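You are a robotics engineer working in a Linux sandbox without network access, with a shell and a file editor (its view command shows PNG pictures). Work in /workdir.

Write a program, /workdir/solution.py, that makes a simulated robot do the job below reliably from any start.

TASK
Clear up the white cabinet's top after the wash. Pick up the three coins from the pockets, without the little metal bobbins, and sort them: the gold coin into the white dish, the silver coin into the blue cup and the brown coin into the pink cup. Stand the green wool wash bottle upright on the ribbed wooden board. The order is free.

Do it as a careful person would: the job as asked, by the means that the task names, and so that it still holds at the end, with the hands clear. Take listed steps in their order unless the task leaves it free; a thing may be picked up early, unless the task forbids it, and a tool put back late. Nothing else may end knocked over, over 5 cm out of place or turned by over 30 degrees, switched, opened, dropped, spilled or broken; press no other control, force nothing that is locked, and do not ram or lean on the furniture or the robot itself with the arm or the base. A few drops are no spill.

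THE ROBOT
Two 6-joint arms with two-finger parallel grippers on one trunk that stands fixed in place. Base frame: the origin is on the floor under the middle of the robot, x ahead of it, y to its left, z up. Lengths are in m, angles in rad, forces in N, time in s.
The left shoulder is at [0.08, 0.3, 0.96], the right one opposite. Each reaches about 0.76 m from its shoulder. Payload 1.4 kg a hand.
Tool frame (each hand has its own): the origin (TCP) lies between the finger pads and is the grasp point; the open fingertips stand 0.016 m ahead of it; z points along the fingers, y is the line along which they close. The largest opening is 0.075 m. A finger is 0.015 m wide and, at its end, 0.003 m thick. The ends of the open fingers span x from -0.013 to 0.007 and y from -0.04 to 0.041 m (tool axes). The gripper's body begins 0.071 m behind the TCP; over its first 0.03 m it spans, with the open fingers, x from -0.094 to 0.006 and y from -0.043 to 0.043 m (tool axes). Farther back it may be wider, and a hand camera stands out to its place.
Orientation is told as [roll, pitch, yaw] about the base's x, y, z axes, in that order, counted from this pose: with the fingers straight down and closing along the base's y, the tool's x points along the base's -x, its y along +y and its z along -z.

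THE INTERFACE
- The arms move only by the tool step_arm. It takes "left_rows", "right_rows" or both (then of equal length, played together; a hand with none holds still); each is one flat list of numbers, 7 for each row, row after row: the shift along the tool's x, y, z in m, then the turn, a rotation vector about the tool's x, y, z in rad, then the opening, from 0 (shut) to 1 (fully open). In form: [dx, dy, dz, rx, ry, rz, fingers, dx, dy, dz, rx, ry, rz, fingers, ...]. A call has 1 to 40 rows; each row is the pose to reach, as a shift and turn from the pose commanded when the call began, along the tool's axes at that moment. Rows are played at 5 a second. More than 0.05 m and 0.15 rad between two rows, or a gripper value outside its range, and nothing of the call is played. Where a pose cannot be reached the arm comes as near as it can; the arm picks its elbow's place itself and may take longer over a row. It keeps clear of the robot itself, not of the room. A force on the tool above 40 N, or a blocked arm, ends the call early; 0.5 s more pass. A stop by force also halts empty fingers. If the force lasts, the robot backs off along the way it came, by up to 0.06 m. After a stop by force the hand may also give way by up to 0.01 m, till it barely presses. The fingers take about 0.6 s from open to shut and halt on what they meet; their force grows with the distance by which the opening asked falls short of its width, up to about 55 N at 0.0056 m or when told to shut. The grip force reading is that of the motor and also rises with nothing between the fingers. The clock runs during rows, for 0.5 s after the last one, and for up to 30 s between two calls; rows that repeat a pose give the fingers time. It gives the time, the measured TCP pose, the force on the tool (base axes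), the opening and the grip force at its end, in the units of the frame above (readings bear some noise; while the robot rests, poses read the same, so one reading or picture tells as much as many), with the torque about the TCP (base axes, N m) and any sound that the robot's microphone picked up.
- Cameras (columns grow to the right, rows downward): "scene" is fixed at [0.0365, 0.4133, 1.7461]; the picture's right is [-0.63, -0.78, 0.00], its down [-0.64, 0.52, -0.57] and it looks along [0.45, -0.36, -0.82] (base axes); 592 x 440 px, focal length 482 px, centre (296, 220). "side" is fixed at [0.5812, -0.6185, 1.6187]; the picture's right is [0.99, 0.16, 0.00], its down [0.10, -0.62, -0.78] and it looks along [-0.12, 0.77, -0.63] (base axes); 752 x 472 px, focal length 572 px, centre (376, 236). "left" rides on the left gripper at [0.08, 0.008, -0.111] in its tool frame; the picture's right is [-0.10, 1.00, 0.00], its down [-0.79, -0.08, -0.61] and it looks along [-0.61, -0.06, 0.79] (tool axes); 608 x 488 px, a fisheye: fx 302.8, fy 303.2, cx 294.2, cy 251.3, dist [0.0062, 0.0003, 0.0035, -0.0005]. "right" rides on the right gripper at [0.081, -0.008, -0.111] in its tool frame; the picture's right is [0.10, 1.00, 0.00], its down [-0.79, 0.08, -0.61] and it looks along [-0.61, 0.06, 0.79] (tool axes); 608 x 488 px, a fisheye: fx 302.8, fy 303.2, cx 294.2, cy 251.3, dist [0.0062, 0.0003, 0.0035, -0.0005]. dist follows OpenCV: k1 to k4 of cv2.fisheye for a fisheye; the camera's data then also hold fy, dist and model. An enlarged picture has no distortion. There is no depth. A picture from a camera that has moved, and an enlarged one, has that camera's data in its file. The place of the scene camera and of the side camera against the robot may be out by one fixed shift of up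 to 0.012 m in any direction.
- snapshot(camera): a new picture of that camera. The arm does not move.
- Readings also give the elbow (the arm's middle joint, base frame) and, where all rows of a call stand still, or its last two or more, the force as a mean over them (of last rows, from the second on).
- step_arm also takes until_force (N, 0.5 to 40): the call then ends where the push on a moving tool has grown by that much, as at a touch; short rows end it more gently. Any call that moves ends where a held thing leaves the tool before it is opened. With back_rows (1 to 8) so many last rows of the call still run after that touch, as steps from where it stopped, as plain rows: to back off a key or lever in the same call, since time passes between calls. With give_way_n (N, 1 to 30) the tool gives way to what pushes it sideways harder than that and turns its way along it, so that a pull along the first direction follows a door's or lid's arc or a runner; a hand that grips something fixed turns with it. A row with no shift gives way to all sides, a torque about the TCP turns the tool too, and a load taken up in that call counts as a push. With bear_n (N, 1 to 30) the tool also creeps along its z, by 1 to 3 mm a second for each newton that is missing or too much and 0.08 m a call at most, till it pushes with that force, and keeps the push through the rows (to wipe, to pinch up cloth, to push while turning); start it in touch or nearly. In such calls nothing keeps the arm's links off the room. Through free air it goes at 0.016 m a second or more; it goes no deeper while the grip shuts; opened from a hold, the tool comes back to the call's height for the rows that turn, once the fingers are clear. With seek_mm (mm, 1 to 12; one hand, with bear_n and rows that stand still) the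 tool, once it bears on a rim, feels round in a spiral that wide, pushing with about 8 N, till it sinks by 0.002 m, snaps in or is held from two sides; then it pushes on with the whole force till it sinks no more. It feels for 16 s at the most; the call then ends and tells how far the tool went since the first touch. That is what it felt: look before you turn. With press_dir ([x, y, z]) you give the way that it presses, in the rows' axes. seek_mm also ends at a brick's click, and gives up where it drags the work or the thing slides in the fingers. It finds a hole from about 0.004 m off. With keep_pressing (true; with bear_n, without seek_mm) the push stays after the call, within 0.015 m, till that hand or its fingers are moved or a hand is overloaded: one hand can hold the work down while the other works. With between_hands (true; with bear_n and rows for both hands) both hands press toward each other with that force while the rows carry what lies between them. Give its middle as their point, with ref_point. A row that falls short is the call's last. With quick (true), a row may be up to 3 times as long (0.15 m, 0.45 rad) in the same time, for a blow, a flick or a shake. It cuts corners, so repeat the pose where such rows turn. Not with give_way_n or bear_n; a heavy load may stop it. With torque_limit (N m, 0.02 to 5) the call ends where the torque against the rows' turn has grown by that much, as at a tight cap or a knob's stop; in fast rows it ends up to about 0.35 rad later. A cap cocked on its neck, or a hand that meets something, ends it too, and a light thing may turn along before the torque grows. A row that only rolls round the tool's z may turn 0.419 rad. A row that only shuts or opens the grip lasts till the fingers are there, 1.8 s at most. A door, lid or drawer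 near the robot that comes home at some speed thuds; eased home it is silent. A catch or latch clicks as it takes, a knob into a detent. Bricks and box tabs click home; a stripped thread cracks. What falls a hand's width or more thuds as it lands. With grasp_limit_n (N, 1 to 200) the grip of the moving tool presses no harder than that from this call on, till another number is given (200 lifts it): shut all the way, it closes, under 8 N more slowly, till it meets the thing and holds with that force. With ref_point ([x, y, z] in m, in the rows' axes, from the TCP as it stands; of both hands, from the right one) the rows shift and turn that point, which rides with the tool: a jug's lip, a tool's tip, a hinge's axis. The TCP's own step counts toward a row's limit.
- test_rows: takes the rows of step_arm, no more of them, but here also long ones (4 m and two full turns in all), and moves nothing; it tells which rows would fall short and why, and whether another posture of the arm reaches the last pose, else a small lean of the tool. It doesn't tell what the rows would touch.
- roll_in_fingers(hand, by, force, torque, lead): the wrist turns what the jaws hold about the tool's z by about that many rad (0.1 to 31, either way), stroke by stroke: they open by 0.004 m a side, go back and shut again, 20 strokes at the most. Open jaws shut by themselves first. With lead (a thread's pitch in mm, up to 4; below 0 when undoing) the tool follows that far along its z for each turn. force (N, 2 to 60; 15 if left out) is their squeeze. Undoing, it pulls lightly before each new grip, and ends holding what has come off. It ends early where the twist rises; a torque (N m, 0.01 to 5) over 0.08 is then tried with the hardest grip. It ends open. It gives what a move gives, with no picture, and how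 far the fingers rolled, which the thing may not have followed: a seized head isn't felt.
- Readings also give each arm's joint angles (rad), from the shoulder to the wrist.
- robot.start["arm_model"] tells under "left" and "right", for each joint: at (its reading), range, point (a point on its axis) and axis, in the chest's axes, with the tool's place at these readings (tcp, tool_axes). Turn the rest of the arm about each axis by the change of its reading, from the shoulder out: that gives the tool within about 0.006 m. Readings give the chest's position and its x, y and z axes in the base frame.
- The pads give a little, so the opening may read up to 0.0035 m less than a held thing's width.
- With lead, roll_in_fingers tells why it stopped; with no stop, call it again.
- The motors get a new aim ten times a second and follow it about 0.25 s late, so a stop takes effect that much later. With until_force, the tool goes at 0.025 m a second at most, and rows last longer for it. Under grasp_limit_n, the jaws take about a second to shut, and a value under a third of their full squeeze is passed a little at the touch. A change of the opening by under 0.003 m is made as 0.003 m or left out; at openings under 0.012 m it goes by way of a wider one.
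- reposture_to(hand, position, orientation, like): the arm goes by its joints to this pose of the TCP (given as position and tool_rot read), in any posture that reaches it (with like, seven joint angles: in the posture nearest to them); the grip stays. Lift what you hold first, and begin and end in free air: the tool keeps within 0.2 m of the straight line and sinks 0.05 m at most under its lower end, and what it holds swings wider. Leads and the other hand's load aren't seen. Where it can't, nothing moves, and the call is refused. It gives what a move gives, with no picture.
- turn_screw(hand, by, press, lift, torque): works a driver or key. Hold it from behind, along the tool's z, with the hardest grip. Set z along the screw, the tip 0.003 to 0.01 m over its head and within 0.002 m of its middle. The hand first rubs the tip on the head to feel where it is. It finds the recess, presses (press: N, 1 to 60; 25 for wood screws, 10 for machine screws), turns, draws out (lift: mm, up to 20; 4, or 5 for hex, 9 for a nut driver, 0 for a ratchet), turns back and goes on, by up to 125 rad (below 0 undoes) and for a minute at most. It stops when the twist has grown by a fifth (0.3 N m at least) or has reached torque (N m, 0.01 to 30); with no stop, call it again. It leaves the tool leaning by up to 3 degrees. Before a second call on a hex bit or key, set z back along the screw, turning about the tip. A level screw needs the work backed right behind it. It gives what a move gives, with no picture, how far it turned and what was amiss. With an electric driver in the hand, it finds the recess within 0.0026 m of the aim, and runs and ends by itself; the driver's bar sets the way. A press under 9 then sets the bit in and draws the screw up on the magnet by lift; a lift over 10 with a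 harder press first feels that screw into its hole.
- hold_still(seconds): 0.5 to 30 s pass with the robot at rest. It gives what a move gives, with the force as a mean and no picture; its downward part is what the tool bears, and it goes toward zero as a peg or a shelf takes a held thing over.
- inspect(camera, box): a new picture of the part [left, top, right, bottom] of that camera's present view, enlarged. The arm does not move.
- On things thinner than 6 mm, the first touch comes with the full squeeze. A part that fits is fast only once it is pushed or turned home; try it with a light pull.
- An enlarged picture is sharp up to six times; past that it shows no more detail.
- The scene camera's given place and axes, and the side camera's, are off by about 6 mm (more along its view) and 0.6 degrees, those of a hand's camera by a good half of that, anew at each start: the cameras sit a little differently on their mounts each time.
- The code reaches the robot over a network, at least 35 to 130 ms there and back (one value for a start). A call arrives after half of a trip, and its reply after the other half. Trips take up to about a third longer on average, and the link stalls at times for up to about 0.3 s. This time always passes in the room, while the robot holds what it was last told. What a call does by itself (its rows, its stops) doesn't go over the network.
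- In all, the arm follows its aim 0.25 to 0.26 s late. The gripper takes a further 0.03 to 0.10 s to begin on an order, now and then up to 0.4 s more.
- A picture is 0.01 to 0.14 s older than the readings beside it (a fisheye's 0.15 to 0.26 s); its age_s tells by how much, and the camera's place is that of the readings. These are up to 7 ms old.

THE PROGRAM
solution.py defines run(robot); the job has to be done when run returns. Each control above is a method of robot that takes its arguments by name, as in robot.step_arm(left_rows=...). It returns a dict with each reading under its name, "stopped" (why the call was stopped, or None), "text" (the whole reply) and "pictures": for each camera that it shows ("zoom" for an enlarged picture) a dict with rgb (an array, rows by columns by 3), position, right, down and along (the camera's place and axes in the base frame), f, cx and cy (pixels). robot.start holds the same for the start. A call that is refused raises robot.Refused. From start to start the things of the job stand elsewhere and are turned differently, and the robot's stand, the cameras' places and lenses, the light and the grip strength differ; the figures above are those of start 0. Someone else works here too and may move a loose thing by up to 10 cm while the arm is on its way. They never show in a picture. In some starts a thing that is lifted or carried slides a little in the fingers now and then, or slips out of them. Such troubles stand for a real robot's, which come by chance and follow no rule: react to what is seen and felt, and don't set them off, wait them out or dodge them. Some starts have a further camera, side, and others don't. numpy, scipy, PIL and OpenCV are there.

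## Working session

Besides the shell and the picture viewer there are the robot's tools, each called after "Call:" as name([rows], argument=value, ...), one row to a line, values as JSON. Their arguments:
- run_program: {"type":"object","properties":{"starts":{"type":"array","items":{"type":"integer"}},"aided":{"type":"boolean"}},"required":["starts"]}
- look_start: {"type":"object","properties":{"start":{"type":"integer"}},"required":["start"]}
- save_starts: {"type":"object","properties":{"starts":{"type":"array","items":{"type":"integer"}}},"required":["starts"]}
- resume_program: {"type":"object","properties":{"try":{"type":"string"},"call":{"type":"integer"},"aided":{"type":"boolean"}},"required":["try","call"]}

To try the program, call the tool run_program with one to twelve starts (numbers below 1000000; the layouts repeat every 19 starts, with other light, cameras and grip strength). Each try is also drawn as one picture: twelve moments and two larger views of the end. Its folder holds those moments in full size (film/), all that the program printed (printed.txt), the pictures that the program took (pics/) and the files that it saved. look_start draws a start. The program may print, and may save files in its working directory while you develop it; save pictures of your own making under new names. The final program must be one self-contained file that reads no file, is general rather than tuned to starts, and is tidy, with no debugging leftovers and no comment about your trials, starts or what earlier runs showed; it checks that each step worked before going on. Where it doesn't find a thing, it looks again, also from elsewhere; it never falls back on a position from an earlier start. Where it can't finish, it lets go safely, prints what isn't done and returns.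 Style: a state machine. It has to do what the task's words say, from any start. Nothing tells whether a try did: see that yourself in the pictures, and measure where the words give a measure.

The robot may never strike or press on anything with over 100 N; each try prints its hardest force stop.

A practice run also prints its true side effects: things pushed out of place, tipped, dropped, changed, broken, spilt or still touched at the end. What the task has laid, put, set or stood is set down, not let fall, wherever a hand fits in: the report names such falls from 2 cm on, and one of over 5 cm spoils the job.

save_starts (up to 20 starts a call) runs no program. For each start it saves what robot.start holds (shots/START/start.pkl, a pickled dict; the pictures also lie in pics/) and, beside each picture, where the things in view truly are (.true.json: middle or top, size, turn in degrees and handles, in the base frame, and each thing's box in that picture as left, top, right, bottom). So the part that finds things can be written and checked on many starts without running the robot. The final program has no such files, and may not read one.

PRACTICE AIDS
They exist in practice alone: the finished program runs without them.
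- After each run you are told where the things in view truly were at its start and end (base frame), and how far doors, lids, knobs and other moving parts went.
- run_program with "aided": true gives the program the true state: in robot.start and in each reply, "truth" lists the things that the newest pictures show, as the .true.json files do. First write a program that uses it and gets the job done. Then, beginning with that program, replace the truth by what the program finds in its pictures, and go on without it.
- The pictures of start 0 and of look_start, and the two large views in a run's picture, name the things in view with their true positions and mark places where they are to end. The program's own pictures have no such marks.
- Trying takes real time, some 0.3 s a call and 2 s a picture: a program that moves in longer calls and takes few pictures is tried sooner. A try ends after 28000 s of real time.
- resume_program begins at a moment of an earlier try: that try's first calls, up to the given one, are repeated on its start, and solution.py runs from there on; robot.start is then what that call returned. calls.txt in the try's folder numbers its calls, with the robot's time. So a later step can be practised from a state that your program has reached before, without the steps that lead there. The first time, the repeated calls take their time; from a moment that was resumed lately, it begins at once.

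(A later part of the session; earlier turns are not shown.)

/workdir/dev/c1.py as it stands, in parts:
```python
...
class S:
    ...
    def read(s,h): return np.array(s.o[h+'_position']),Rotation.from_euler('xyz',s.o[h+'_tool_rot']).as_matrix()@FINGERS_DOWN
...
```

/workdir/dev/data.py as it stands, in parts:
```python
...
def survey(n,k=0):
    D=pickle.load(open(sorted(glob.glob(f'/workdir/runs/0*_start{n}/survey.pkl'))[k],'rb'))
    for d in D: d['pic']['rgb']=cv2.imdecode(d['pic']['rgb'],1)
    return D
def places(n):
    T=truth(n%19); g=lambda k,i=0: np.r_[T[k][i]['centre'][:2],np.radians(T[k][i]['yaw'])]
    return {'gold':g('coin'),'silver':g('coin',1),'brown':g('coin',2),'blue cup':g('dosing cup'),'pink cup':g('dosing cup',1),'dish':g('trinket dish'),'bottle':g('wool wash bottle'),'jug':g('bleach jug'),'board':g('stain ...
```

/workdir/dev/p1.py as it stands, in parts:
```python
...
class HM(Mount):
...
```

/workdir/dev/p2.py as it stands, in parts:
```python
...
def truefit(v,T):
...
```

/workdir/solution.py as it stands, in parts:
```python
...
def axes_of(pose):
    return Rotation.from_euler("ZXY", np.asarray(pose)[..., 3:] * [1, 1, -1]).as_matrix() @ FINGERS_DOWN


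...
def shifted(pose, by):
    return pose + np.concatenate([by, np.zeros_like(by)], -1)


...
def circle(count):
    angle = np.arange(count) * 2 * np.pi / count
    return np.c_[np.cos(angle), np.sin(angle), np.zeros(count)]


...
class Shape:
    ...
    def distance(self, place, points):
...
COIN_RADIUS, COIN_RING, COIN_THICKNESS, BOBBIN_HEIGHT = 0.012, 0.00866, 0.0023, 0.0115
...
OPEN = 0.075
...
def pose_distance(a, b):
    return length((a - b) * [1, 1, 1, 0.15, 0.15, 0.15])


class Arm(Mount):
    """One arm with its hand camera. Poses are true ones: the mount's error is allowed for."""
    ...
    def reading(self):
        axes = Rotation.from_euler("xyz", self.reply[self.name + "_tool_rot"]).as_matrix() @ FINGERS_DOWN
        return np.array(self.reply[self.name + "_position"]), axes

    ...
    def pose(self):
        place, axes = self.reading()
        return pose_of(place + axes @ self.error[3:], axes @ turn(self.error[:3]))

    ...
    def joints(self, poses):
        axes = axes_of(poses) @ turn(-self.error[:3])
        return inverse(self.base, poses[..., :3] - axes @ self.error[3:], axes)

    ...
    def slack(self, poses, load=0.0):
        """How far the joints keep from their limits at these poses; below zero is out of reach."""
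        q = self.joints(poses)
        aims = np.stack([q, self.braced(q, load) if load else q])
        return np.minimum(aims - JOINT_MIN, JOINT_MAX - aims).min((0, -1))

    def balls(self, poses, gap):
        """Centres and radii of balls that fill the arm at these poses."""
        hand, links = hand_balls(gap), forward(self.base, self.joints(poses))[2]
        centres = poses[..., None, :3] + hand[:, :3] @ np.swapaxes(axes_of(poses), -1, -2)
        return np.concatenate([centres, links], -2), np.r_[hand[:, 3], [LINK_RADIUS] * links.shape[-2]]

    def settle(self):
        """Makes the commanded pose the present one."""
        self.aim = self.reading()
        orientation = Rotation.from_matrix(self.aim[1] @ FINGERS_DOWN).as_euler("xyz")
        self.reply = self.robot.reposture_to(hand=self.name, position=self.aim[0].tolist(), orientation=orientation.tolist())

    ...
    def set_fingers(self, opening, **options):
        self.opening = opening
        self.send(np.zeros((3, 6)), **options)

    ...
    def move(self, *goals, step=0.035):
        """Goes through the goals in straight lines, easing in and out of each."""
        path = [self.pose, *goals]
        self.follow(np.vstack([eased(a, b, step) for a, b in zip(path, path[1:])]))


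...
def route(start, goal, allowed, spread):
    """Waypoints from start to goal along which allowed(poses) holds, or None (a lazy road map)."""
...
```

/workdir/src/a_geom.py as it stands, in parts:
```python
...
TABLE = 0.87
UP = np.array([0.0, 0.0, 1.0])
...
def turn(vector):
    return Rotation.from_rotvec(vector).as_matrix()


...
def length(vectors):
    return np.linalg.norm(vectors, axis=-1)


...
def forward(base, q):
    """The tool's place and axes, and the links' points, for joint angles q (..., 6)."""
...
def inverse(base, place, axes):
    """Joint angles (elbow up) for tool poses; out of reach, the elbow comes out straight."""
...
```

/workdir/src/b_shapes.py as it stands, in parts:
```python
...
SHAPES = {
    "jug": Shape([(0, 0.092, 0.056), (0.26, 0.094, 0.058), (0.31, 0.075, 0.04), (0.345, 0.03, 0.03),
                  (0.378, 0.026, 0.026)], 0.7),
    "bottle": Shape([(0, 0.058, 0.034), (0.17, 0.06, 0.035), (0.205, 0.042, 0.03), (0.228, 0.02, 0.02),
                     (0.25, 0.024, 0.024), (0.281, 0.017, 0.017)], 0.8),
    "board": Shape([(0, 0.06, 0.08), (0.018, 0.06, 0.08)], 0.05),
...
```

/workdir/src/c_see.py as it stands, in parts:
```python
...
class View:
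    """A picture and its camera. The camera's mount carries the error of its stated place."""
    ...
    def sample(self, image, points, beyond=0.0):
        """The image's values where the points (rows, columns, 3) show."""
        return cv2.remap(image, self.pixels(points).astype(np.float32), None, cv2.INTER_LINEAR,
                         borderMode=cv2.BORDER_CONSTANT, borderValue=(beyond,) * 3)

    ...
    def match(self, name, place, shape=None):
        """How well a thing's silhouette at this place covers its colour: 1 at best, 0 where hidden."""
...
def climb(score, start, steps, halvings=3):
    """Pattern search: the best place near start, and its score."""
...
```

```bash
cd /workdir && cat > dev/p4.py <<'EOF'
exec(open("dev/p2.py").read().split("\nif __name__")[0])
n=int(sys.argv[1]); T=places(n); OB={'left':[],'right':[]}
for d in survey(n,-1)+[d for d in survey(n,0) if d['tag'] in'AB' and d['cam'] in OB]:
    m=HM(d['cam']); m.o=d['read']; v=View(d['pic'],m); e,k,c=truefit(v,T)
    base=np.array([0.06,0.3 if d['cam']=='left' else -0.3,0.96]); q=inverse(base,v.pivot,v.frame)
    ax0=np.array([v.picture[k] for k in('right','down','along')])
    for name in('blue cup','pink cup','board'):
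        t=np.r_[T[name][:2],TABLE,T[name][2]]; p,s=climb(lambda q:v.match(name,q),t,[0.004,0.004,0,0],4); h=UP*SHAPES[name].height/2
        if s>0.75:
            b=v.axes@(p[:3]+h-v.place); b/=length(b)
            OB[d['cam']].append((q,v.frame.T@(v.stated-v.pivot),v.frame.T@ax0.T@b,t[:3]+h,d.get('drag',np.zeros(6))))
pickle.dump(OB,open(f'/tmp/ob{n}.pkl','wb'))
EOF
python dev/p4.py 69; cat > dev/p5.py <<'EOF'
import pickle,sys
exec(open('src/a_geom.py').read())
np.set_printoptions(suppress=True,precision=1,linewidth=200)
OB=pickle.load(open(f'/tmp/ob{sys.argv[1]}.pkl','rb'))
def gravity(base,q):
    f=lambda q:(lambda p,R,L:(p-R[...,2]*0.12)[...,2]*1.0+L[...,7,2]*0.6+L[...,3,2]*0.8)(*forward(base,q))
    return (f(q[:,None]+1e-4*np.eye(6))-f(q)[:,None])/1e-4*9.8
for h,ob in OB.items():
    base=np.array([0.06,0.3 if h=='left' else -0.3,0.96]); Q,C,B,P,DR=map(np.array,zip(*ob)); G=gravity(base,Q); print(h,len(Q))
    def run(tag,use,k=1.):
        def mis(x):
            X=dict(zip(use,np.split(x,np.cumsum([{'dq':6,'flex':6,'sign':6}.get(u,3) if u!='k' else 1 for u in use])[:-1])))
            dq=X.get('dq',0)+X.get('flex',0)*G/[1,5,3,1,1,1]+X.get('sign',0)*np.tanh(G/0.05)
            p0,R0,_=forward(base,Q); p,R,_=forward(base,Q+dq); p=p0+(X['k'][0]*10 if 'k' in X else k)*(p-p0)+R@X.get('t',np.zeros(3))+X.get('b',0); R=R@turn(X.get('w',np.zeros(3)))
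            c=p+np.einsum('nij,nj->ni',R,C); b=np.einsum('nij,nj->ni',R,B); d=P-c
            return np.r_[((d-b*length(d)[:,None])*1000).ravel(),x/0.1]
        N=sum({'dq':6,'flex':6,'sign':6,'k':1}.get(u,3) for u in use)
        r=least_squares(mis,np.full(N,1e-3),loss='soft_l1',x_scale=0.01); e=length(r.fun[:-N].reshape(-1,3))
        print('  %-22s med %.1f rms %.1f'%(tag,np.median(e),np.sqrt((e**2).mean())),r.x*1000)
    run('w t',['w','t']); run('dq',['dq']); run('dq t',['dq','t']); run('dq t k=0',['dq','t'],0); run('dq t k',['dq','t','k']); run('dq t b',['dq','t','b']); run('dq t w',['dq','t','w']);run('dq t w k',['dq','t','w','k']); run('dq t flex',['dq','t','flex']); run('dq t sign',['dq','t','sign'])
EOF
python dev/p5.py 69
```

```text
left 32
  w t                    med 18.0 rms 22.2 [ -36.7   24.3 -100.3  -20.   -21.5  -14.5]
  dq                     med 3.9 rms 9.2 [-11.8 -17.6  26.  -68.6   6.8 -22.5]
  dq t                   med 2.8 rms 8.6 [-11.  -17.5  23.7 -69.2   8.6 -21.6   4.7   0.2  -8.5]
  dq t k=0               med 4.9 rms 8.8 [-14.8 -31.8 -31.8 -31.8  15.2 -10.6   7.3  -1.4  -7.2]
  dq t k                 med 2.5 rms 8.6 [ -9.5 -20.2  24.3 -60.7   6.8 -22.1   4.2   1.   -7.8 148.9]
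  dq t b                 med 1.8 rms 9.0 [ -4.9  -1.1   9.9 -75.7  12.4 -17.1   3.9  -0.7  -2.1 -14.4   0.7   3.8]
  dq t w                 med 2.9 rms 8.4 [-10.4 -15.   19.  -65.9   9.7  -9.8   9.1   0.6  -6.9   3.8 -11.6  -9.8]
  dq t w k               med 2.4 rms 8.3 [ -7.7 -18.3  20.3 -53.3   6.9  -9.6   9.7   2.6  -4.8   7.2 -15.   -9.8 192.5]
  dq t flex              med 2.3 rms 8.3 [-10.1  -3.2 -27.8 -45.3   8.4 -22.4   5.1  -0.  -10.3  -0.    2.2 -23.4  19.3  -4.7  31.8]
  dq t sign              med 2.5 rms 8.3 [ -9.6 -15.8  10.2 -57.7   5.7 -15.7   4.5   1.   -7.   -0.    2.8 -10.2   9.3  -1.6   5.7]
right 40
  w t                    med 14.7 rms 17.4 [-13.  -67.3 103.  -11.3  11.9   3.9]
  dq                     med 6.6 rms 7.1 [ -2.6 -24.3  35.3 -90.8  19.2  77. ]
  dq t                   med 4.0 rms 5.5 [ -3.    9.   13.2 -76.4  18.6  84.3  -8.8   3.3  -8.1]
  dq t k=0               med 4.6 rms 5.9 [  2.9 -31.3 -31.3 -31.3  15.9  82.3  -7.9   7.9  -3.7]
  dq t k                 med 3.9 rms 5.0 [  -0.4 -251.8  141.6   36.9   18.2   85.5  -11.2    9.5   -7.8  -11.2]
  dq t b                 med 1.9 rms 2.3 [ -2.7  24.2   8.8 -94.   15.7  83.9 -11.2   1.5   4.8 -20.1  -7.7   9.9]
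  dq t w                 med 4.1 rms 5.2 [ -1.    5.5  10.6 -70.5  17.7  41.7  -3.5   2.8  -6.6  -3.9 -17.4  41.6]
  dq t w k               med 3.5 rms 4.8 [   3.2 -191.6  123.   -14.3   23.5   43.9  -13.2   12.8   -6.7   18.2    7.5   43.9  -12.7]
  dq t flex              med 2.4 rms 2.9 [  4.3 -34.8  49.2 -80.1  14.1  90.6 -10.9   1.5  -5.9  -0.  -21.3   6.6   6.7  -5.9 -17.5]
  dq t sign              med 4.0 rms 4.6 [ -2.3  11.8   0.6 -43.1  18.6  91.3 -10.7   2.3 -10.2  -0.  -11.8  -0.6  27.9   4.8 -14.7]
```

```bash
cd /workdir && cat >> src/c_see.py <<'EOF'

def measure_coin(view, guess, within=0.03):
    """The middle of a coin's face, from the size of the ring engraved on it, and how clear that is."""
    step = 0.0002
    per_mm = 0.001 * view.picture["f"] / length(guess - view.place)
    grey = cv2.GaussianBlur(view.rgb.sum(2), (0, 0), 0.1 * per_mm)
    closed = cv2.morphologyEx(grey, cv2.MORPH_CLOSE, cv2.getStructuringElement(cv2.MORPH_ELLIPSE, (int(0.5 * per_mm) * 2 + 1,) * 2))
    lines = cv2.GaussianBlur(np.tanh((1 - grey / (closed + 0.01)) / 0.08), (0, 0), 0.12 * per_mm)
    away = (guess - view.place) * [1, 1, 0]
    away /= length(away)
    frame = np.array([np.cross(UP, away), away])
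    ticks = np.arange(-within - 0.015, within + 0.015, step)
    grid = np.dstack(np.meshgrid(ticks, ticks))
    flat = view.sample(lines, guess + grid @ frame)
    u, v = np.meshgrid(*[np.arange(-70, 71) * step] * 2)
    trials = []
    for scale, stretch in product(np.arange(0.78, 1.3, 0.025), (0.88, 0.94, 1.0, 1.06, 1.12)):
        off = (np.hypot(u, v / stretch) - COIN_RING * scale) / 0.00025
        ring, flanks = np.exp(-off**2 / 2), np.exp(-off**2 / 18)
        response = cv2.filter2D(flat, -1, ring / ring.sum() - flanks / flanks.sum(), borderType=cv2.BORDER_CONSTANT)
        trials.append((response.max(), *grid.reshape(-1, 2)[response.argmax()], scale, stretch))

    def clarity(trial):
        rings = np.array([-0.0007, 0, 0.0007])[:, None, None] + COIN_RING * trial[2]
        inner, on, outer = view.sample(lines, guess + (trial[:2] + rings * circle(72)[:, :2] * [1, trial[3]]) @ frame)
        return np.mean(np.sqrt(np.maximum(on, 0)) - np.sqrt(np.maximum(inner + outer, 0) / 2))

    best, score = climb(clarity, np.array(max(trials)[1:]), [0.0002, 0.0002, 0.012, 0.02])
    return view.place + (guess + best[:2] @ frame - view.place) / best[2], score


def enlarged(robot, camera, view, points, pad):
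    """An enlarged picture, by a view's camera, of the points and pad pixels around them."""
    pixels, size = view.pixels(points), view.rgb.shape[1::-1]
    low, high = np.clip(pixels.min(0) - pad, 0, np.array(size) - 24), np.clip(pixels.max(0) + pad, 24, size)
    return View(robot.inspect(camera=camera, box=[int(edge) for edge in (*low, *high)])["pictures"]["zoom"], view.mount)

EOF
cat > dev/c3.py <<'EOF'
import pickle
_log=open('log.txt','w')
def log(*a): print(*a,file=_log,flush=True)
np.set_printoptions(suppress=True,precision=3,linewidth=200)
def run(robot):
    T={}
    names={'bleach jug':'jug','wool wash bottle':'bottle','stain board':'board','trinket dish':'dish'}
    cups=sorted([t for t in robot.start['truth'] if t['name']=='dosing cup'],key=lambda t:t['centre'][1])
    coins=sorted([t['centre'] for t in robot.start['truth'] if t['name']=='coin'],key=lambda t:t[1])
    for t in robot.start['truth']:
        n=names.get(t['name']) or ({0:'blue cup',1:'pink cup'}[cups.index(t)] if t in cups else None)
        if n: T[n]=np.r_[t['centre'][:2],TABLE,np.radians(t['yaw'])]
    arms=[Arm(robot,'left'),Arm(robot,'right')]; data=[]; pics=[]
    for A in arms:
        A.move(shifted(A.pose,UP*0.09)); A.settle(); A.move(np.array([0.24,0.33*A.side,1.05,0,0,0.4]))
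    rng=np.random.default_rng(1); SP=np.array([.1,.1,.1,.4,.3,.3])
    for A,B,coin in((*arms,coins[2]),(*arms[::-1],coins[0])):
        oc,orad=B.balls(B.pose,OPEN)
        def room(P):
            c,r=A.balls(P,0.03); d=c[...,2]-TABLE-0.005
            for n,p in T.items(): d=np.minimum(d,SHAPES[n].distance(p,c))
            o=(length(c[:,::3,None]-oc[::2])-r[::3,None]-orad[::2]).min((1,2))
            return np.minimum.reduce([(d-r).min(-1),A.slack(P)+0.03,o-0.02,P[:,0]-0.19])
        def go(p):
            s=A.pose; r=route(s,p,lambda P:(room(P)>0.04)|(pose_distance(P,s)<0.03)|(pose_distance(P,p)<0.03),SP)
            if r is None: log('no route'); return False
            A.move(*r); return True
        c=np.array(coin)+[0,0,0.001]; hd=np.arctan2(c[1]-A.base[1],c[0]-0.06)
        tilt=next(t for t in np.arange(0.25,1,0.05) if A.slack(np.r_[c+UP*0.05,hd,0,t])>0.15); R=axes_of(np.r_[c,hd,0,tilt])
        A.opening=0.045
        go(np.r_[c-R[:,2]*0.075,hd,0,tilt])
        for back in(0.055,0.03,0.008):
            A.move(np.r_[c-R[:,2]*back,hd,0,tilt],step=0.008)
            w=View(robot.snapshot(camera=A.name)['pictures'][A.name],A); z=enlarged(robot,A.name,w,np.array([c,A.pose[:3]+R[:,2]*0.016]),62)
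            m,s=measure_coin(z,c); log(A.name,'coin',(m-coin)*1000,round(s,2),'tool',(m-A.pose[:3])@axes_of(A.pose)*1000)
            pics.append(dict(cam=A.name,tag='H',coin=coin,guess=c,pic=dict(z.picture,rgb=cv2.imencode('.png',z.picture['rgb'])[1]),read={k:v for k,v in A.reply.items() if k not in('pictures','truth')}))
            c=m
        A.set_fingers(0,grasp_limit_n=25); log('gap',A.gap)
        if not 0.02<A.gap<0.026: A.set_fingers(0.045); A.move(shifted(A.pose,UP*0.06)); go(np.array([0.24,0.33*A.side,1.05,0,0,0.4])); continue
        p0=A.pose
        def rec():
            near=min([t for t in A.reply['truth'] if t['name']=='coin'],key=lambda t:length(t['centre']-A.pose[:3]))
            data.append((A.name,inverse(A.base,*A.reading()),near,A.drag.copy())); log(A.name,A.joints(A.pose),((near['centre']-A.pose[:3])*1000).round(),near['yaw'],near['tilt'],A.gap)
        rec(); A.move(shifted(A.pose,UP*0.06)); rec()
        P=rng.uniform([0.26,-0.35,0.93,-1.3,-0.8,0.1],[0.8,0.35,1.25,1.3,0.8,1.9],(12000,6)); P=P[room(P)>0.06]
        Q=A.joints(P); sel=[0]
        for k in range(29): sel.append(np.argmax(length((Q[:,None]-Q[sel])*[1,1,.7,1,1,0.7]).min(1)))
        todo=list(P[sel])
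        while todo:
            p=todo.pop(int(np.argmin([pose_distance(t,A.pose) for t in todo])))
            try:
                if go(p): rec()
            except Trouble as e: log(e); A.settle()
        go(shifted(p0,UP*0.06)); A.move(p0); A.set_fingers(0.04); A.move(shifted(p0,UP*0.06))
        go(np.array([0.24,0.33*A.side,1.05,0,0,0.4]))
    pickle.dump(data,open('tour.pkl','wb')); pickle.dump(pics,open('survey.pkl','wb'))
EOF
cat src/[a-d]_*.py dev/c3.py > solution.py
```

```text
(no output)
```

Call:
run_program(starts=[69], aided=true)

```text
start 69: the program ran to its end; ended at 306 s after 100 calls; force stops 0; side effects: none; picture: runs/018_start69/film.png
truly, at the start (base frame, m): coin middle [0.532, -0.15, 0.883], turned -90.0 degrees; trinket dish middle [0.761, -0.171, 0.882], turned -135.0 degrees; coin middle [0.512, -0.07, 0.883], turned -90.0 degrees; dosing cup middle [0.592, -0.142, 0.901], turned -85.0 degrees; coin middle [0.512, 0.01, 0.883], turned -90.0 degrees; dosing cup middle [0.576, 0.048, 0.901], turned 81.0 degrees; wool wash bottle middle [0.718, 0.151, 0.993], turned -19.0 degrees; stain board middle [0.476, 0.204, 0.879], turned -93.0 degrees; steel bobbin middle [0.532, -0.15, 0.876], turned -90.0 degrees; steel bobbin middle [0.512, -0.07, 0.876], turned -90.0 degrees; bobbin middle [0.512, 0.01, 0.876], turned -90.0 degrees; bleach jug middle [0.62, 0.419, 1.053], turned -90.0 degrees; washer cancel button middle [0.33, 0.664, 0.75], slid to -0.0 (shut 0.0, open 0.004); butane regulator middle [0.587, 0.345, 0.609], turned to 0.0 degrees (shut 90.0, open 0.0); washer start button middle [0.33, 0.712, 0.75], slid to -0.0 (shut 0.0, open 0.004)
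truly, at the end (base frame, m): coin middle [0.534, -0.153, 0.883], turned -89.0 degrees; trinket dish middle [0.761, -0.171, 0.882], turned -135.0 degrees; coin middle [0.512, -0.07, 0.883], turned -90.0 degrees; dosing cup middle [0.583, -0.07, 0.901], turned -88.0 degrees; coin middle [0.512, 0.013, 0.883], turned -89.0 degrees; dosing cup middle [0.576, 0.048, 0.901], turned 81.0 degrees; wool wash bottle middle [0.718, 0.151, 0.993], turned -19.0 degrees; stain board middle [0.476, 0.204, 0.879], turned -93.0 degrees; steel bobbin middle [0.534, -0.152, 0.876], turned -90.0 degrees; bleach jug middle [0.62, 0.419, 1.053], turned -90.0 degrees; steel bobbin middle [0.512, -0.07, 0.876], turned -90.0 degrees; bleach jug cap middle [0.62, 0.42, 1.227], turned -90.0 degrees
truly, parts that move: washer cancel button slides from 0 (shut) to 4 (open) mm: -0 at the start, -0 to -0 on the way, -0 at the end; butane regulator turns from 90 (shut) to 0 (open) degrees: 0 at the start, 0 to 0 on the way, 0 at the end; washer start button slides from 0 (shut) to 4 (open) mm: -0 at the start, -0 to -0 on the way, -0 at the end; hot tap turns from 0 (shut) to 120 (open) degrees: 0 at the start, 0 to 0 on the way, 0 at the end; cold tap turns from 0 (shut) to 120 (open) degrees: 0 at the start, 0 to 0 on the way, 0 at the end
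```

```bash
cd /workdir; cat runs/018_start69/log.txt
```

```text
left coin [ 0.965  9.245 -5.292] 0.37 tool [ 4.643  8.974 55.08 ]
left coin [ 3.781 10.26  -5.242] 0.38 tool [-1.038  2.614 30.578]
left coin [ 5.781  9.486 -4.965] 0.36 tool [0.333 1.118 9.077]
gap 0.023
left [-0.55   0.907  0.897  0.929 -0.009  0.017] [-4. -8. -3.] -90.0 0 0.023
left [-0.55   1.027  0.458  1.274 -0.01   0.016] [  6. -15.  17.] -90.0 3 0.023
left [-0.496  0.964  0.449  1.302 -0.666 -0.166] [ -7. -15.  11.] -91.0 37 0.023
left [-1.151  0.054  2.295 -0.584  1.318 -0.979] [-7.  1. 12.] -23.0 71 0.023
left [-1.205  0.167  1.812  0.67   1.476 -1.828] [  2. -19.  11.] -16.0 70 0.023
left [-1.091  0.86   0.68   1.421  1.276 -1.167] [-6. -7.  1.] -47.0 47 0.023
left [-0.985  0.635  0.987  0.483  1.349  0.057] [-8. -1.  6.] -53.0 61 0.023
left [-0.827  1.106  0.784 -0.463  0.799  0.818] [-12.   2.  12.] -75.0 76 0.023
left [-0.528  0.68   1.089 -0.416 -0.801  0.393] [-18. -11.  17.] -152.0 78 0.023
left [-0.843  0.442  0.897  0.347  0.161 -0.059] [-8. -7. 16.] -110.0 60 0.023
left [-1.225  0.194  1.908 -0.716  0.748  0.466] [-9.  2. 15.] -103.0 74 0.023
left [-1.417 -0.35   2.75  -1.287  1.356  1.017] [-7.  5. -5.] -77.0 71 0.023
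left [-1.305 -0.843  2.822 -0.439  1.181  0.594] [-7.  5. 25.] -82.0 69 0.023
left [ 0.605 -1.147  2.614 -0.197 -0.852  0.378] [ -5. -16.  24.] -91.0 84 0.023
left [ 0.563 -0.253  2.479 -1.2   -1.234 -0.626] [-12.  -8.   9.] -122.0 74 0.023
left [ 0.379 -0.285  2.057  0.985 -1.46   1.58 ] [23.  7. 13.] -139.0 61 0.023
left [ 0.273  0.022  2.235 -0.405 -1.215  0.562] [-5. -5.  8.] -128.0 60 0.023
left [-0.209 -0.218  2.572 -0.78   0.049  0.745] [-6.  3. 18.] -83.0 73 0.023
left [-0.521  0.464  1.879 -1.438  1.245  1.4  ] [-17.  14.   6.] -27.0 80 0.023
left [-0.391 -0.011  1.87   0.084  0.602 -0.82 ] [-3. -1. 12.] -25.0 55 0.023
left [-0.025 -0.115  2.034  0.333 -0.456 -0.392] [-0. -5.  5.] -58.0 40 0.023
left [-0.26  -0.344  2.725 -1.038  1.075 -0.581] [-12.  11.  13.] -7.0 80 0.023
left [-0.518 -0.676  2.552  0.915  1.259 -1.917] [1. 4. 4.] 28.0 57 0.023
left [ 0.107 -0.792  2.013  1.075  0.119 -1.114] [-0.  3.  7.] 14.0 44 0.023
left [-0.319 -0.419  1.297  1.429  0.868 -0.511] [-3.  7.  4.] -25.0 39 0.023
left [-0.837 -0.398  1.761  0.408  1.088  0.467] [-8.  6.  7.] -60.0 64 0.023
left [ 0.097 -0.121  1.281  1.31  -1.024 -0.01 ] [-7. -6. -1.] -86.0 49 0.023
left [-0.791 -0.931  2.782 -0.444  0.377 -0.658] [-10.   1.  21.] -104.0 83 0.023
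left [-0.584  0.496  1.967 -1.113  0.016 -0.793] [-14.  -7.  21.] -129.0 87 0.023
left [-0.901  0.108  1.485  0.839  0.274 -1.735] [ -5. -14.   7.] -2.0 50 0.023
left [-0.129 -0.127  1.353  1.484  0.025  0.82 ] [ 1.  4. -3.] -104.0 23 0.023
left [-0.169 -1.123  2.62   0.627  0.277  0.506] [-0.  5.  7.] -71.0 44 0.023
right coin [ -8.751 -10.286   2.344] 0.48 tool [12.644 -9.    53.791]
right coin [-7.356 -9.85   0.532] 0.52 tool [-3.012  0.01  26.986]
right coin [-5.982 -8.796  0.855] 0.49 tool [-3.287  1.463  4.955]
gap 0.023
right [ 0.29   0.84   1.     1.065  0.003 -0.014] [11.  9. -3.] -89.0 0 0.023
right [ 0.289  0.892  0.66   1.346 -0.001 -0.016] [ 9.  9. -4.] -89.0 0 0.023
right [ 0.17   0.777  0.825  1.427  0.181 -0.964] [ 1. 15. -4.] -41.0 4 0.023
right [-0.336  0.561  0.971  1.386  1.223 -0.683] [ 2.  3. 14.] -51.0 57 0.023
right [-0.354  0.316  1.552  0.236  1.037  0.131] [-2. -0. 23.] -67.0 62 0.023
right [ 0.17  -0.002  2.193 -0.929 -0.461  0.285] [-21.  -8.  36.] -97.0 94 0.023
right [ 0.527  1.185  0.621 -1.263 -1.221 -0.637] [-27. -16.  35.] -129.0 94 0.023
right [ 0.122  1.022  0.727 -0.334 -0.691  0.342] [-19. -10.  33.] -118.0 85 0.023
right [-0.014  1.221  0.452 -0.448  0.671  0.032] [-43.   7.  89.] -52.0 96 0.023
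right [-0.094  0.717  1.46  -0.991  0.994  1.028] [-18.   1.  20.] -23.0 90 0.023
right [ 0.48   0.573  1.118  0.071  0.133 -0.674] [-11.  13.  24.] -55.0 68 0.023
right [ 0.09  -0.496  2.569 -0.713  0.987 -0.429] [-28.  12.  24.] -34.0 84 0.023
right [ 1.224 -0.428  2.792 -1.162 -1.341 -0.606] [-9.  3.  2.] -101.0 77 0.023
right [ 1.163 -0.625  2.767 -0.508 -1.123  0.728] [-9. -4. 32.] -92.0 80 0.023
right [ 1.252 -0.463  2.373  0.812 -1.105  1.812] [-4.  2. 13.] -133.0 56 0.023
right [ 1.269  0.136  1.168  1.382 -1.291  1.755] [-9.  6. 11.] -125.0 64 0.023
right [ 1.201  0.498  1.145  0.206 -1.409  0.542] [-12.  -1.  12.] -107.0 71 0.023
right [ 1.365  0.445  1.502 -1.376 -1.235 -0.808] [-15.   3.  14.] -87.0 90 0.023
right [ 0.976 -0.055  1.553  0.451 -0.033  0.801] [-6. 15. 20.] -69.0 61 0.023
right [0.553 0.611 0.783 1.017 0.528 0.522] [ 4. 15.  9.] -82.0 46 0.023
right [ 0.583  0.687  0.498  1.479 -0.548  1.284] [6. 0. 8.] -148.0 31 0.023
right [-0.119 -0.291  1.595  1.255  0.228  0.9  ] [  9. -10.   9.] -158.0 38 0.023
right [ 0.252 -0.03   1.846  0.729 -1.111  1.173] [ -2. -11.  18.] -166.0 53 0.023
right [-0.152 -0.586  2.426  0.06   0.288  0.423] [-1. -4. 28.] -98.0 62 0.023
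right [-0.942 -0.628  2.47   0.736  1.149 -0.207] [  4. -12.  20.] -99.0 61 0.023
right [ 0.513 -0.821  2.571  0.501 -0.515 -0.346] [ 5. 13. 16.] -87.0 47 0.023
right [-0.312 -0.381  1.807  1.277  0.458 -1.564] [-0.  9.  8.] -36.0 30 0.023
right [ 0.543  0.074  1.262  1.247 -0.622 -0.543] [ 4. 16.  1.] -70.0 44 0.023
right [-0.974 -0.783  2.706 -1.414  1.271  1.428] [  4. -31.  -6.] -65.0 86 0.023
right [ 0.272  0.292  1.639 -0.428 -1.203 -0.81 ] [-4. -3. 21.] -149.0 79 0.023
right [ 1.287  0.072  1.805 -0.427 -0.416 -0.758] [-23.  14.  20.] -48.0 85 0.023
right [ 0.956  0.608  1.257 -0.575 -0.088  0.561] [-17.  -0.  26.] -23.0 95 0.023
```

```bash
cd /workdir && cat > dev/p6.py <<'EOF'
import pickle,sys,glob
exec(open('src/a_geom.py').read())
np.set_printoptions(suppress=True,precision=1,linewidth=200)
D=pickle.load(open(sorted(glob.glob(f'runs/*_start{sys.argv[1]}/tour.pkl'))[-1],'rb'))
def gravity(base,q):
    f=lambda q:(lambda p,R,L:(p-R[...,2]*0.12-R[...,0]*0.04)[...,2]*1.0+L[...,7,2]*0.6+L[...,3,2]*0.8)(*forward(base,q))
    return (f(q[:,None]+1e-4*np.eye(6))-f(q)[:,None])/1e-4*9.8
for h in('left','right'):
    d=[x for x in D if x[0]==h]
    if not d: continue
    base=np.array([0.06,0.3 if h=='left' else -0.3,0.96]); Q=np.array([x[1] for x in d]); P=np.array([x[2]['centre'] for x in d]); DR=np.array([x[3] for x in d]); G=gravity(base,Q); print(h,len(Q))
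    size=lambda u:{'dq':6,'flex':6,'sign':6,'drag':6,'k':1,'gain':6}.get(u,3)
    def run(use,k=1.,show=False):
        def mis(x):
            X=dict(zip(use,np.split(x,np.cumsum([size(u) for u in use])[:-1])))
            dq=X.get('dq',0)+X.get('flex',0)*G/[1,5,3,1,1,1]+X.get('sign',0)*np.tanh(G/0.05)+X.get('drag',0)*DR+X.get('gain',0)*(Q-Q.mean(0))
            p0,R0,_=forward(base,Q); p,R,_=forward(base,Q+dq); p=p0+(X['k'][0]*10 if 'k' in X else k)*(p-p0)+R@X.get('t',np.zeros(3))+X.get('b',0)
            return np.r_[((p-P)*1000).ravel(),x/0.1]
        N=sum(size(u) for u in use)
        r=least_squares(mis,np.full(N,1e-3),loss='soft_l1',x_scale=0.01); E=r.fun[:-N].reshape(-1,3); e=length(E)
        print('  %-22s med %.1f p90 %.1f'%(' '.join(use),np.median(e),np.percentile(e,90)),r.x*1000)
        if show: print(np.c_[Q*10,E])
    for u in('t','dq t','dq t b','dq t flex','dq t sign','dq t drag','dq t gain','dq t b flex','dq t b sign','dq t b drag','dq t b gain'): run(u.split())
    if len(sys.argv)>2: run(sys.argv[2].split(),show=True)
EOF
python dev/p6.py 69
```

```text
left 32
  t                      med 14.2 p90 23.0 [-6.4 -2.8 -4.9]
  dq t                   med 8.1 p90 17.0 [-21.3 -33.1  16.  -45.8  27.3   0.    4.    0.3   0.5]
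  dq t b                 med 1.8 p90 18.0 [ -7.6  -7.1   2.1 -73.   16.7  -0.    3.6  -0.4  10.9 -17.4   2.5   0.8]
  dq t flex              med 7.2 p90 15.9 [-23.4 -56.8  62.4 -46.8  24.1   0.    3.9   0.3   2.    0.  -16.3  20.7  23.   29.3  22.5]
  dq t sign              med 7.8 p90 16.9 [-23.2 -47.9  12.6 -21.6  31.2   0.    2.4   0.1   1.6   0.  -12.3 -12.6  23.5  -4.6  90.8]
  dq t drag              med 7.8 p90 17.6 [-21.3 -29.1  14.3 -47.1  30.9   0.    4.8   0.2   0.1  -1.9  -6.1  -3.7   3.8   2.5  21.4]
  dq t gain              med 4.9 p90 17.7 [-13.7 -36.9  33.  -69.7   2.6   0.1   2.7   2.2   3.8  31.5  18.6   0.7  21.2  41.5  27.2]
  dq t b flex            med 1.8 p90 17.1 [ -8.4 -14.8  11.  -91.2  15.3  -0.    3.4  -0.4  11.5 -17.3   3.1   0.4  -0.   -4.    5.7 -24.3 -14.9 -11.8]
  dq t b sign            med 1.7 p90 17.9 [ -8.2 -12.4   1.5 -39.3  17.3  -0.    3.2  -0.5  11.1 -17.2   2.7   0.7   0.   -4.3  -1.5  31.5  -3.1  14. ]
  dq t b drag            med 1.7 p90 17.6 [ -6.2  -5.   -1.4 -69.3  15.5  -0.    3.1  -0.4  10.7 -17.6   2.2   0.3  -1.9  -1.1  -0.5  -2.3   2.6  11.4]
  dq t b gain            med 1.8 p90 17.3 [ -6.6 -15.6   6.6 -67.9  13.4   0.    2.9   0.1  10.5 -15.2   1.5  -0.7   7.6   4.7  -2.   -2.9   8.7  20.5]
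right 32
  t                      med 13.1 p90 26.1 [-15.6   5.1  -4.4]
  dq t                   med 13.0 p90 20.8 [ 13.7 -29.2  29.7 -57.8  -1.9   0.1 -10.4   1.6  -3.8]
  dq t b                 med 2.9 p90 14.2 [ -3.7   8.1   1.2 -82.2  20.3   0.1 -12.3   1.7  10.6 -22.6  -2.6   4.9]
  dq t flex              med 10.9 p90 20.8 [ 11.9 -15.9 177.2 -33.8  -1.7   0.1 -11.9   2.6  -5.9  -0.    0.4 101.8  27.6  59.2  10.9]
  dq t sign              med 12.7 p90 18.6 [ 12.5  46.   11.   19.4  -3.3   0.1 -13.7   1.8  -3.7   0.   71.9 -11.   49.2 -25.  261.9]
  dq t drag              med 11.2 p90 23.4 [ 11.3 -27.6  25.6 -49.1  11.2   0.1 -10.9   2.5  -3.5   4.1   5.4  13.6  14.8  12.8  48.1]
  dq t gain              med 7.6 p90 14.6 [   5.3  -24.3   31.5 -100.3    5.6    0.1   -7.     2.2    0.4   38.7   -8.8  -19.8   32.7   59.2 -135.9]
  dq t b flex            med 3.2 p90 14.3 [ -3.6  18.   22.7 -91.6  19.3   0.1 -12.2   1.7  10.9 -23.5  -2.6   7.6   0.    5.   12.9 -14.3  -1.   -1.3]
  dq t b sign            med 2.8 p90 11.7 [ -4.5 113.9   0.  -42.9  18.3   0.1 -12.1   1.9  10.8 -23.   -2.    4.3  -0.  107.1  -0.   40.4  -1.8 -16.1]
  dq t b drag            med 2.7 p90 13.9 [ -4.9   9.5  -0.8 -80.1  19.4   0.1 -12.6   2.    9.8 -22.3  -2.1   4.2  -1.2  -0.3  -0.3   1.6   1.6  20.1]
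  dq t b gain            med 3.4 p90 15.2 [ -1.4  26.5 -16.1 -95.5  10.1   0.1  -9.5   1.8   7.5 -21.8  -3.1   4.   -0.  -12.9  -0.3  10.3  27.  -94.1]
```

```bash
cd /workdir && ls && ls src dev runs && wc -l src/* && cat src/a_geom.py src/b_shapes.py
```

```text
dev
m0.png
m1.png
mont.py
pics
runs
shots
show.py
solution.py
src
start0
truth.py
dev:
a1.py
a2.py
a3.py
base.py
base2.py
c1.py
c2.py
c3.py
data.py
e1.py
e2.py
e3.py
e4.py
e5.py
e5h.py
e5h2.py
e5t.py
e6.py
hull.py
p1.py
p2.py
p3.py
p4.py
p5.py
p6.py
s1.py
s2.py
t1.py

runs:
002_start0
003_start0
004_start0
005_start0
006_start0
007_start0
008_start0
009_start0
010_start0
011_start0
012_start0
014_start38
014_start39
014_start40
015_start57
015_start58
015_start59
015_start60
015_start61
015_start62
015_start63
015_start64
015_start65
015_start66
016_start67
016_start68
016_start69
016_start70
016_start71
016_start72
016_start73
016_start74
016_start75
017_start58
017_start69
018_start69

src:
a_geom.py
b_shapes.py
c_see.py
d_arm.py
  108 src/a_geom.py
   57 src/b_shapes.py
  202 src/c_see.py
  151 src/d_arm.py
  518 total
"""Sorts three coins into their vessels and stands the wool wash bottle on the board.

A pose is [x, y, z, heading, bank, tilt]: the grasp point in the base frame, and the hand's turn
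away from "fingers down" about the vertical, about the heading and about the closing line.
"""
from dataclasses import dataclass
from itertools import permutations, product

import cv2
import numpy as np
from scipy import ndimage
from scipy.optimize import least_squares
from scipy.sparse.csgraph import dijkstra
from scipy.spatial.transform import Rotation

TABLE = 0.87
UP = np.array([0.0, 0.0, 1.0])


class Trouble(Exception):
    """A step did not work out; the state machine recovers and looks again."""


# ------------------------------------------------------------------------------------ geometry

FINGERS_DOWN = np.diag([-1.0, 1.0, -1.0])


def turn(vector):
    return Rotation.from_rotvec(vector).as_matrix()


def axes_of(pose):
    return Rotation.from_euler("ZXY", np.asarray(pose)[..., 3:] * [1, 1, -1]).as_matrix() @ FINGERS_DOWN


def pose_of(place, axes):
    return np.r_[place, Rotation.from_matrix(axes @ FINGERS_DOWN).as_euler("ZXY") * [1, 1, -1]]


def shifted(pose, by):
    return pose + np.concatenate([by, np.zeros_like(by)], -1)


def length(vectors):
    return np.linalg.norm(vectors, axis=-1)


def dot(a, b):
    return (a * b).sum(-1)


def circle(count):
    angle = np.arange(count) * 2 * np.pi / count
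    return np.c_[np.cos(angle), np.sin(angle), np.zeros(count)]


# ---------------------------------------------------------------------------------- kinematics

UPPER_ARM, FOREARM, ELBOW_OFFSET, WRIST = 0.264, 0.25224, 0.2402, 0.074
WRIST_TO_TCP = np.array([0.044, 0.0, 0.1663])
JOINT_MIN = np.array([-1.7, -1.5, ELBOW_OFFSET + 0.13, -1.52, -1.52, -2.0])
JOINT_MAX = np.array([1.7, 2.0, 3.0, 1.52, 1.52, 2.0])
STIFFNESS = np.array([80.0, 80.0, 80.0, 10.0, 10.0, 10.0])  # N m / rad
DEAD_BAND = np.array([4.0, 13.0, 12.0, 8.0, 5.0, 5.0]) / 1000  # rad lost to friction


def forward(base, q):
    """The tool's place and axes, and the links' points, for joint angles q (..., 6)."""
    q = np.moveaxis(q, -1, 0)[..., None]
    out = np.cos(q[0]) * [1, 0, 0] + np.sin(q[0]) * [0, 1, 0]
    side = np.cross(UP, out)

    def leaning(angle):
        return out * np.sin(angle) + UP * np.cos(angle)

    shoulder = base + 0.02 * out
    elbow = shoulder + UPPER_ARM * leaning(q[1])
    forearm_end = elbow + FOREARM * leaning(q[1] + q[2] - ELBOW_OFFSET)
    ahead = leaning(q[1] + q[2] + q[3])
    above = np.cross(ahead, side)
    wrist = forearm_end + WRIST * ahead
    across = side * np.cos(q[4]) - ahead * np.sin(q[4])
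    axes = np.stack([across * np.sin(q[5]) - above * np.cos(q[5]),
                     across * np.cos(q[5]) + above * np.sin(q[5]),
                     ahead * np.cos(q[4]) + side * np.sin(q[4])], -1)
    links = [a + (b - a) * t for a, b in ((shoulder, elbow), (elbow, forearm_end)) for t in (0.25, 0.5, 0.75, 1)]
    return wrist + axes @ WRIST_TO_TCP, axes, np.stack(links + [wrist + 0.05 * above], -2)


def inverse(base, place, axes):
    """Joint angles (elbow up) for tool poses; out of reach, the elbow comes out straight."""
    wrist = place - axes @ WRIST_TO_TCP - base
    q1 = np.arctan2(wrist[..., 1], wrist[..., 0])
    out = np.stack([np.cos(q1), np.sin(q1), 0 * q1], -1)
    side = np.cross(UP, out)
    x, z = axes[..., 0], axes[..., 2]
    pitch, q5 = np.arctan2(z[..., 2], dot(z, out)), np.arcsin(np.clip(dot(z, side), -1, 1))
    ahead = out * np.cos(pitch)[..., None] + UP * np.sin(pitch)[..., None]
    across = side * np.cos(q5)[..., None] - ahead * np.sin(q5)[..., None]
    q6 = np.arctan2(dot(x, across), -dot(x, np.cross(ahead, side)))
    reach, rise = dot(wrist, out) - 0.02 - WRIST * np.cos(pitch), wrist[..., 2] - WRIST * np.sin(pitch)
    bend = np.arccos(np.clip((reach**2 + rise**2 - UPPER_ARM**2 - FOREARM**2) / (2 * UPPER_ARM * FOREARM), -1, 1))
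    q2 = np.arctan2(reach, rise) - np.arctan2(FOREARM * np.sin(bend), UPPER_ARM + FOREARM * np.cos(bend))
    q3 = bend + ELBOW_OFFSET
    return np.stack([q1, q2, q3, np.pi / 2 - pitch - q2 - q3, q5, q6], -1)


# -------------------------------------------------------------------------------------- things

class Shape:
    """An upright body of level sections (height, half length, half width) with rounded corners.

    Its place is [x, y, z of the foot, yaw].
    """

    def __init__(self, sections, rounding=1.0, hollow=False):
        self.sections, self.rounding, self.hollow = np.array(sections), rounding, hollow
        self.height = self.sections[-1, 0]
        ring = circle(24) @ turn(UP * np.pi / 24)
        self.rings = np.array([np.sign(ring) * [a - b * rounding, b - b * rounding, 0] + ring * b * rounding + UP * z
                               for z, a, b in self.sections])
        self.round = np.allclose(self.sections[:, 1], self.sections[:, 2])

    def outline(self, place):
        return place[:3] + self.rings @ turn(UP * place[3]).T

    def distance(self, place, points):
        x, y, z = np.moveaxis((points - place[:3]) @ turn(UP * place[3]), -1, 0)
        nearest = np.full(x.shape, np.inf)
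        for (z0, a0, b0), (z1, a1, b1) in zip(self.sections, self.sections[1:]):
            if self.hollow:
                out, up = np.hypot(x, y) - a0, z - z0
                t = np.clip((out * (a1 - a0) + up * (z1 - z0)) / ((a1 - a0)**2 + (z1 - z0)**2), 0, 1)
                gap = np.hypot(out - t * (a1 - a0), up - t * (z1 - z0))
            else:
                a, b = max(a0, a1), max(b0, b1)
                corner = b * self.rounding
                gap = box_distance(box_distance(abs(x) - a + corner, abs(y) - b + corner) - corner, z - z1)
            nearest = np.minimum(nearest, gap)
        return nearest


def box_distance(u, v):
    return np.hypot(np.maximum(u, 0), np.maximum(v, 0)) + np.minimum(np.maximum(u, v), 0)


def lathe(*sections, hollow=False):
    return Shape([(z, r, r) for z, r in sections], hollow=hollow)


COIN_RADIUS, COIN_RING, COIN_THICKNESS, BOBBIN_HEIGHT = 0.012, 0.00866, 0.0023, 0.0115
COLLAR_HEIGHT, COLLAR_RADIUS, BOTTLE_WEIGHT = 0.243, 0.0245, 9.0
CUP = lathe((0, 0.0245), (0.062, 0.030), hollow=True)
SHAPES = {
    "jug": Shape([(0, 0.092, 0.056), (0.26, 0.094, 0.058), (0.31, 0.075, 0.04), (0.345, 0.03, 0.03),
                  (0.378, 0.026, 0.026)], 0.7),
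    "bottle": Shape([(0, 0.058, 0.034), (0.17, 0.06, 0.035), (0.205, 0.042, 0.03), (0.228, 0.02, 0.02),
                     (0.25, 0.024, 0.024), (0.281, 0.017, 0.017)], 0.8),
    "board": Shape([(0, 0.06, 0.08), (0.018, 0.06, 0.08)], 0.05),
    "blue cup": CUP,
    "pink cup": CUP,
    "dish": lathe((0.007, 0.0), (0.007, 0.03), (0.024, 0.055), hollow=True),
}
```

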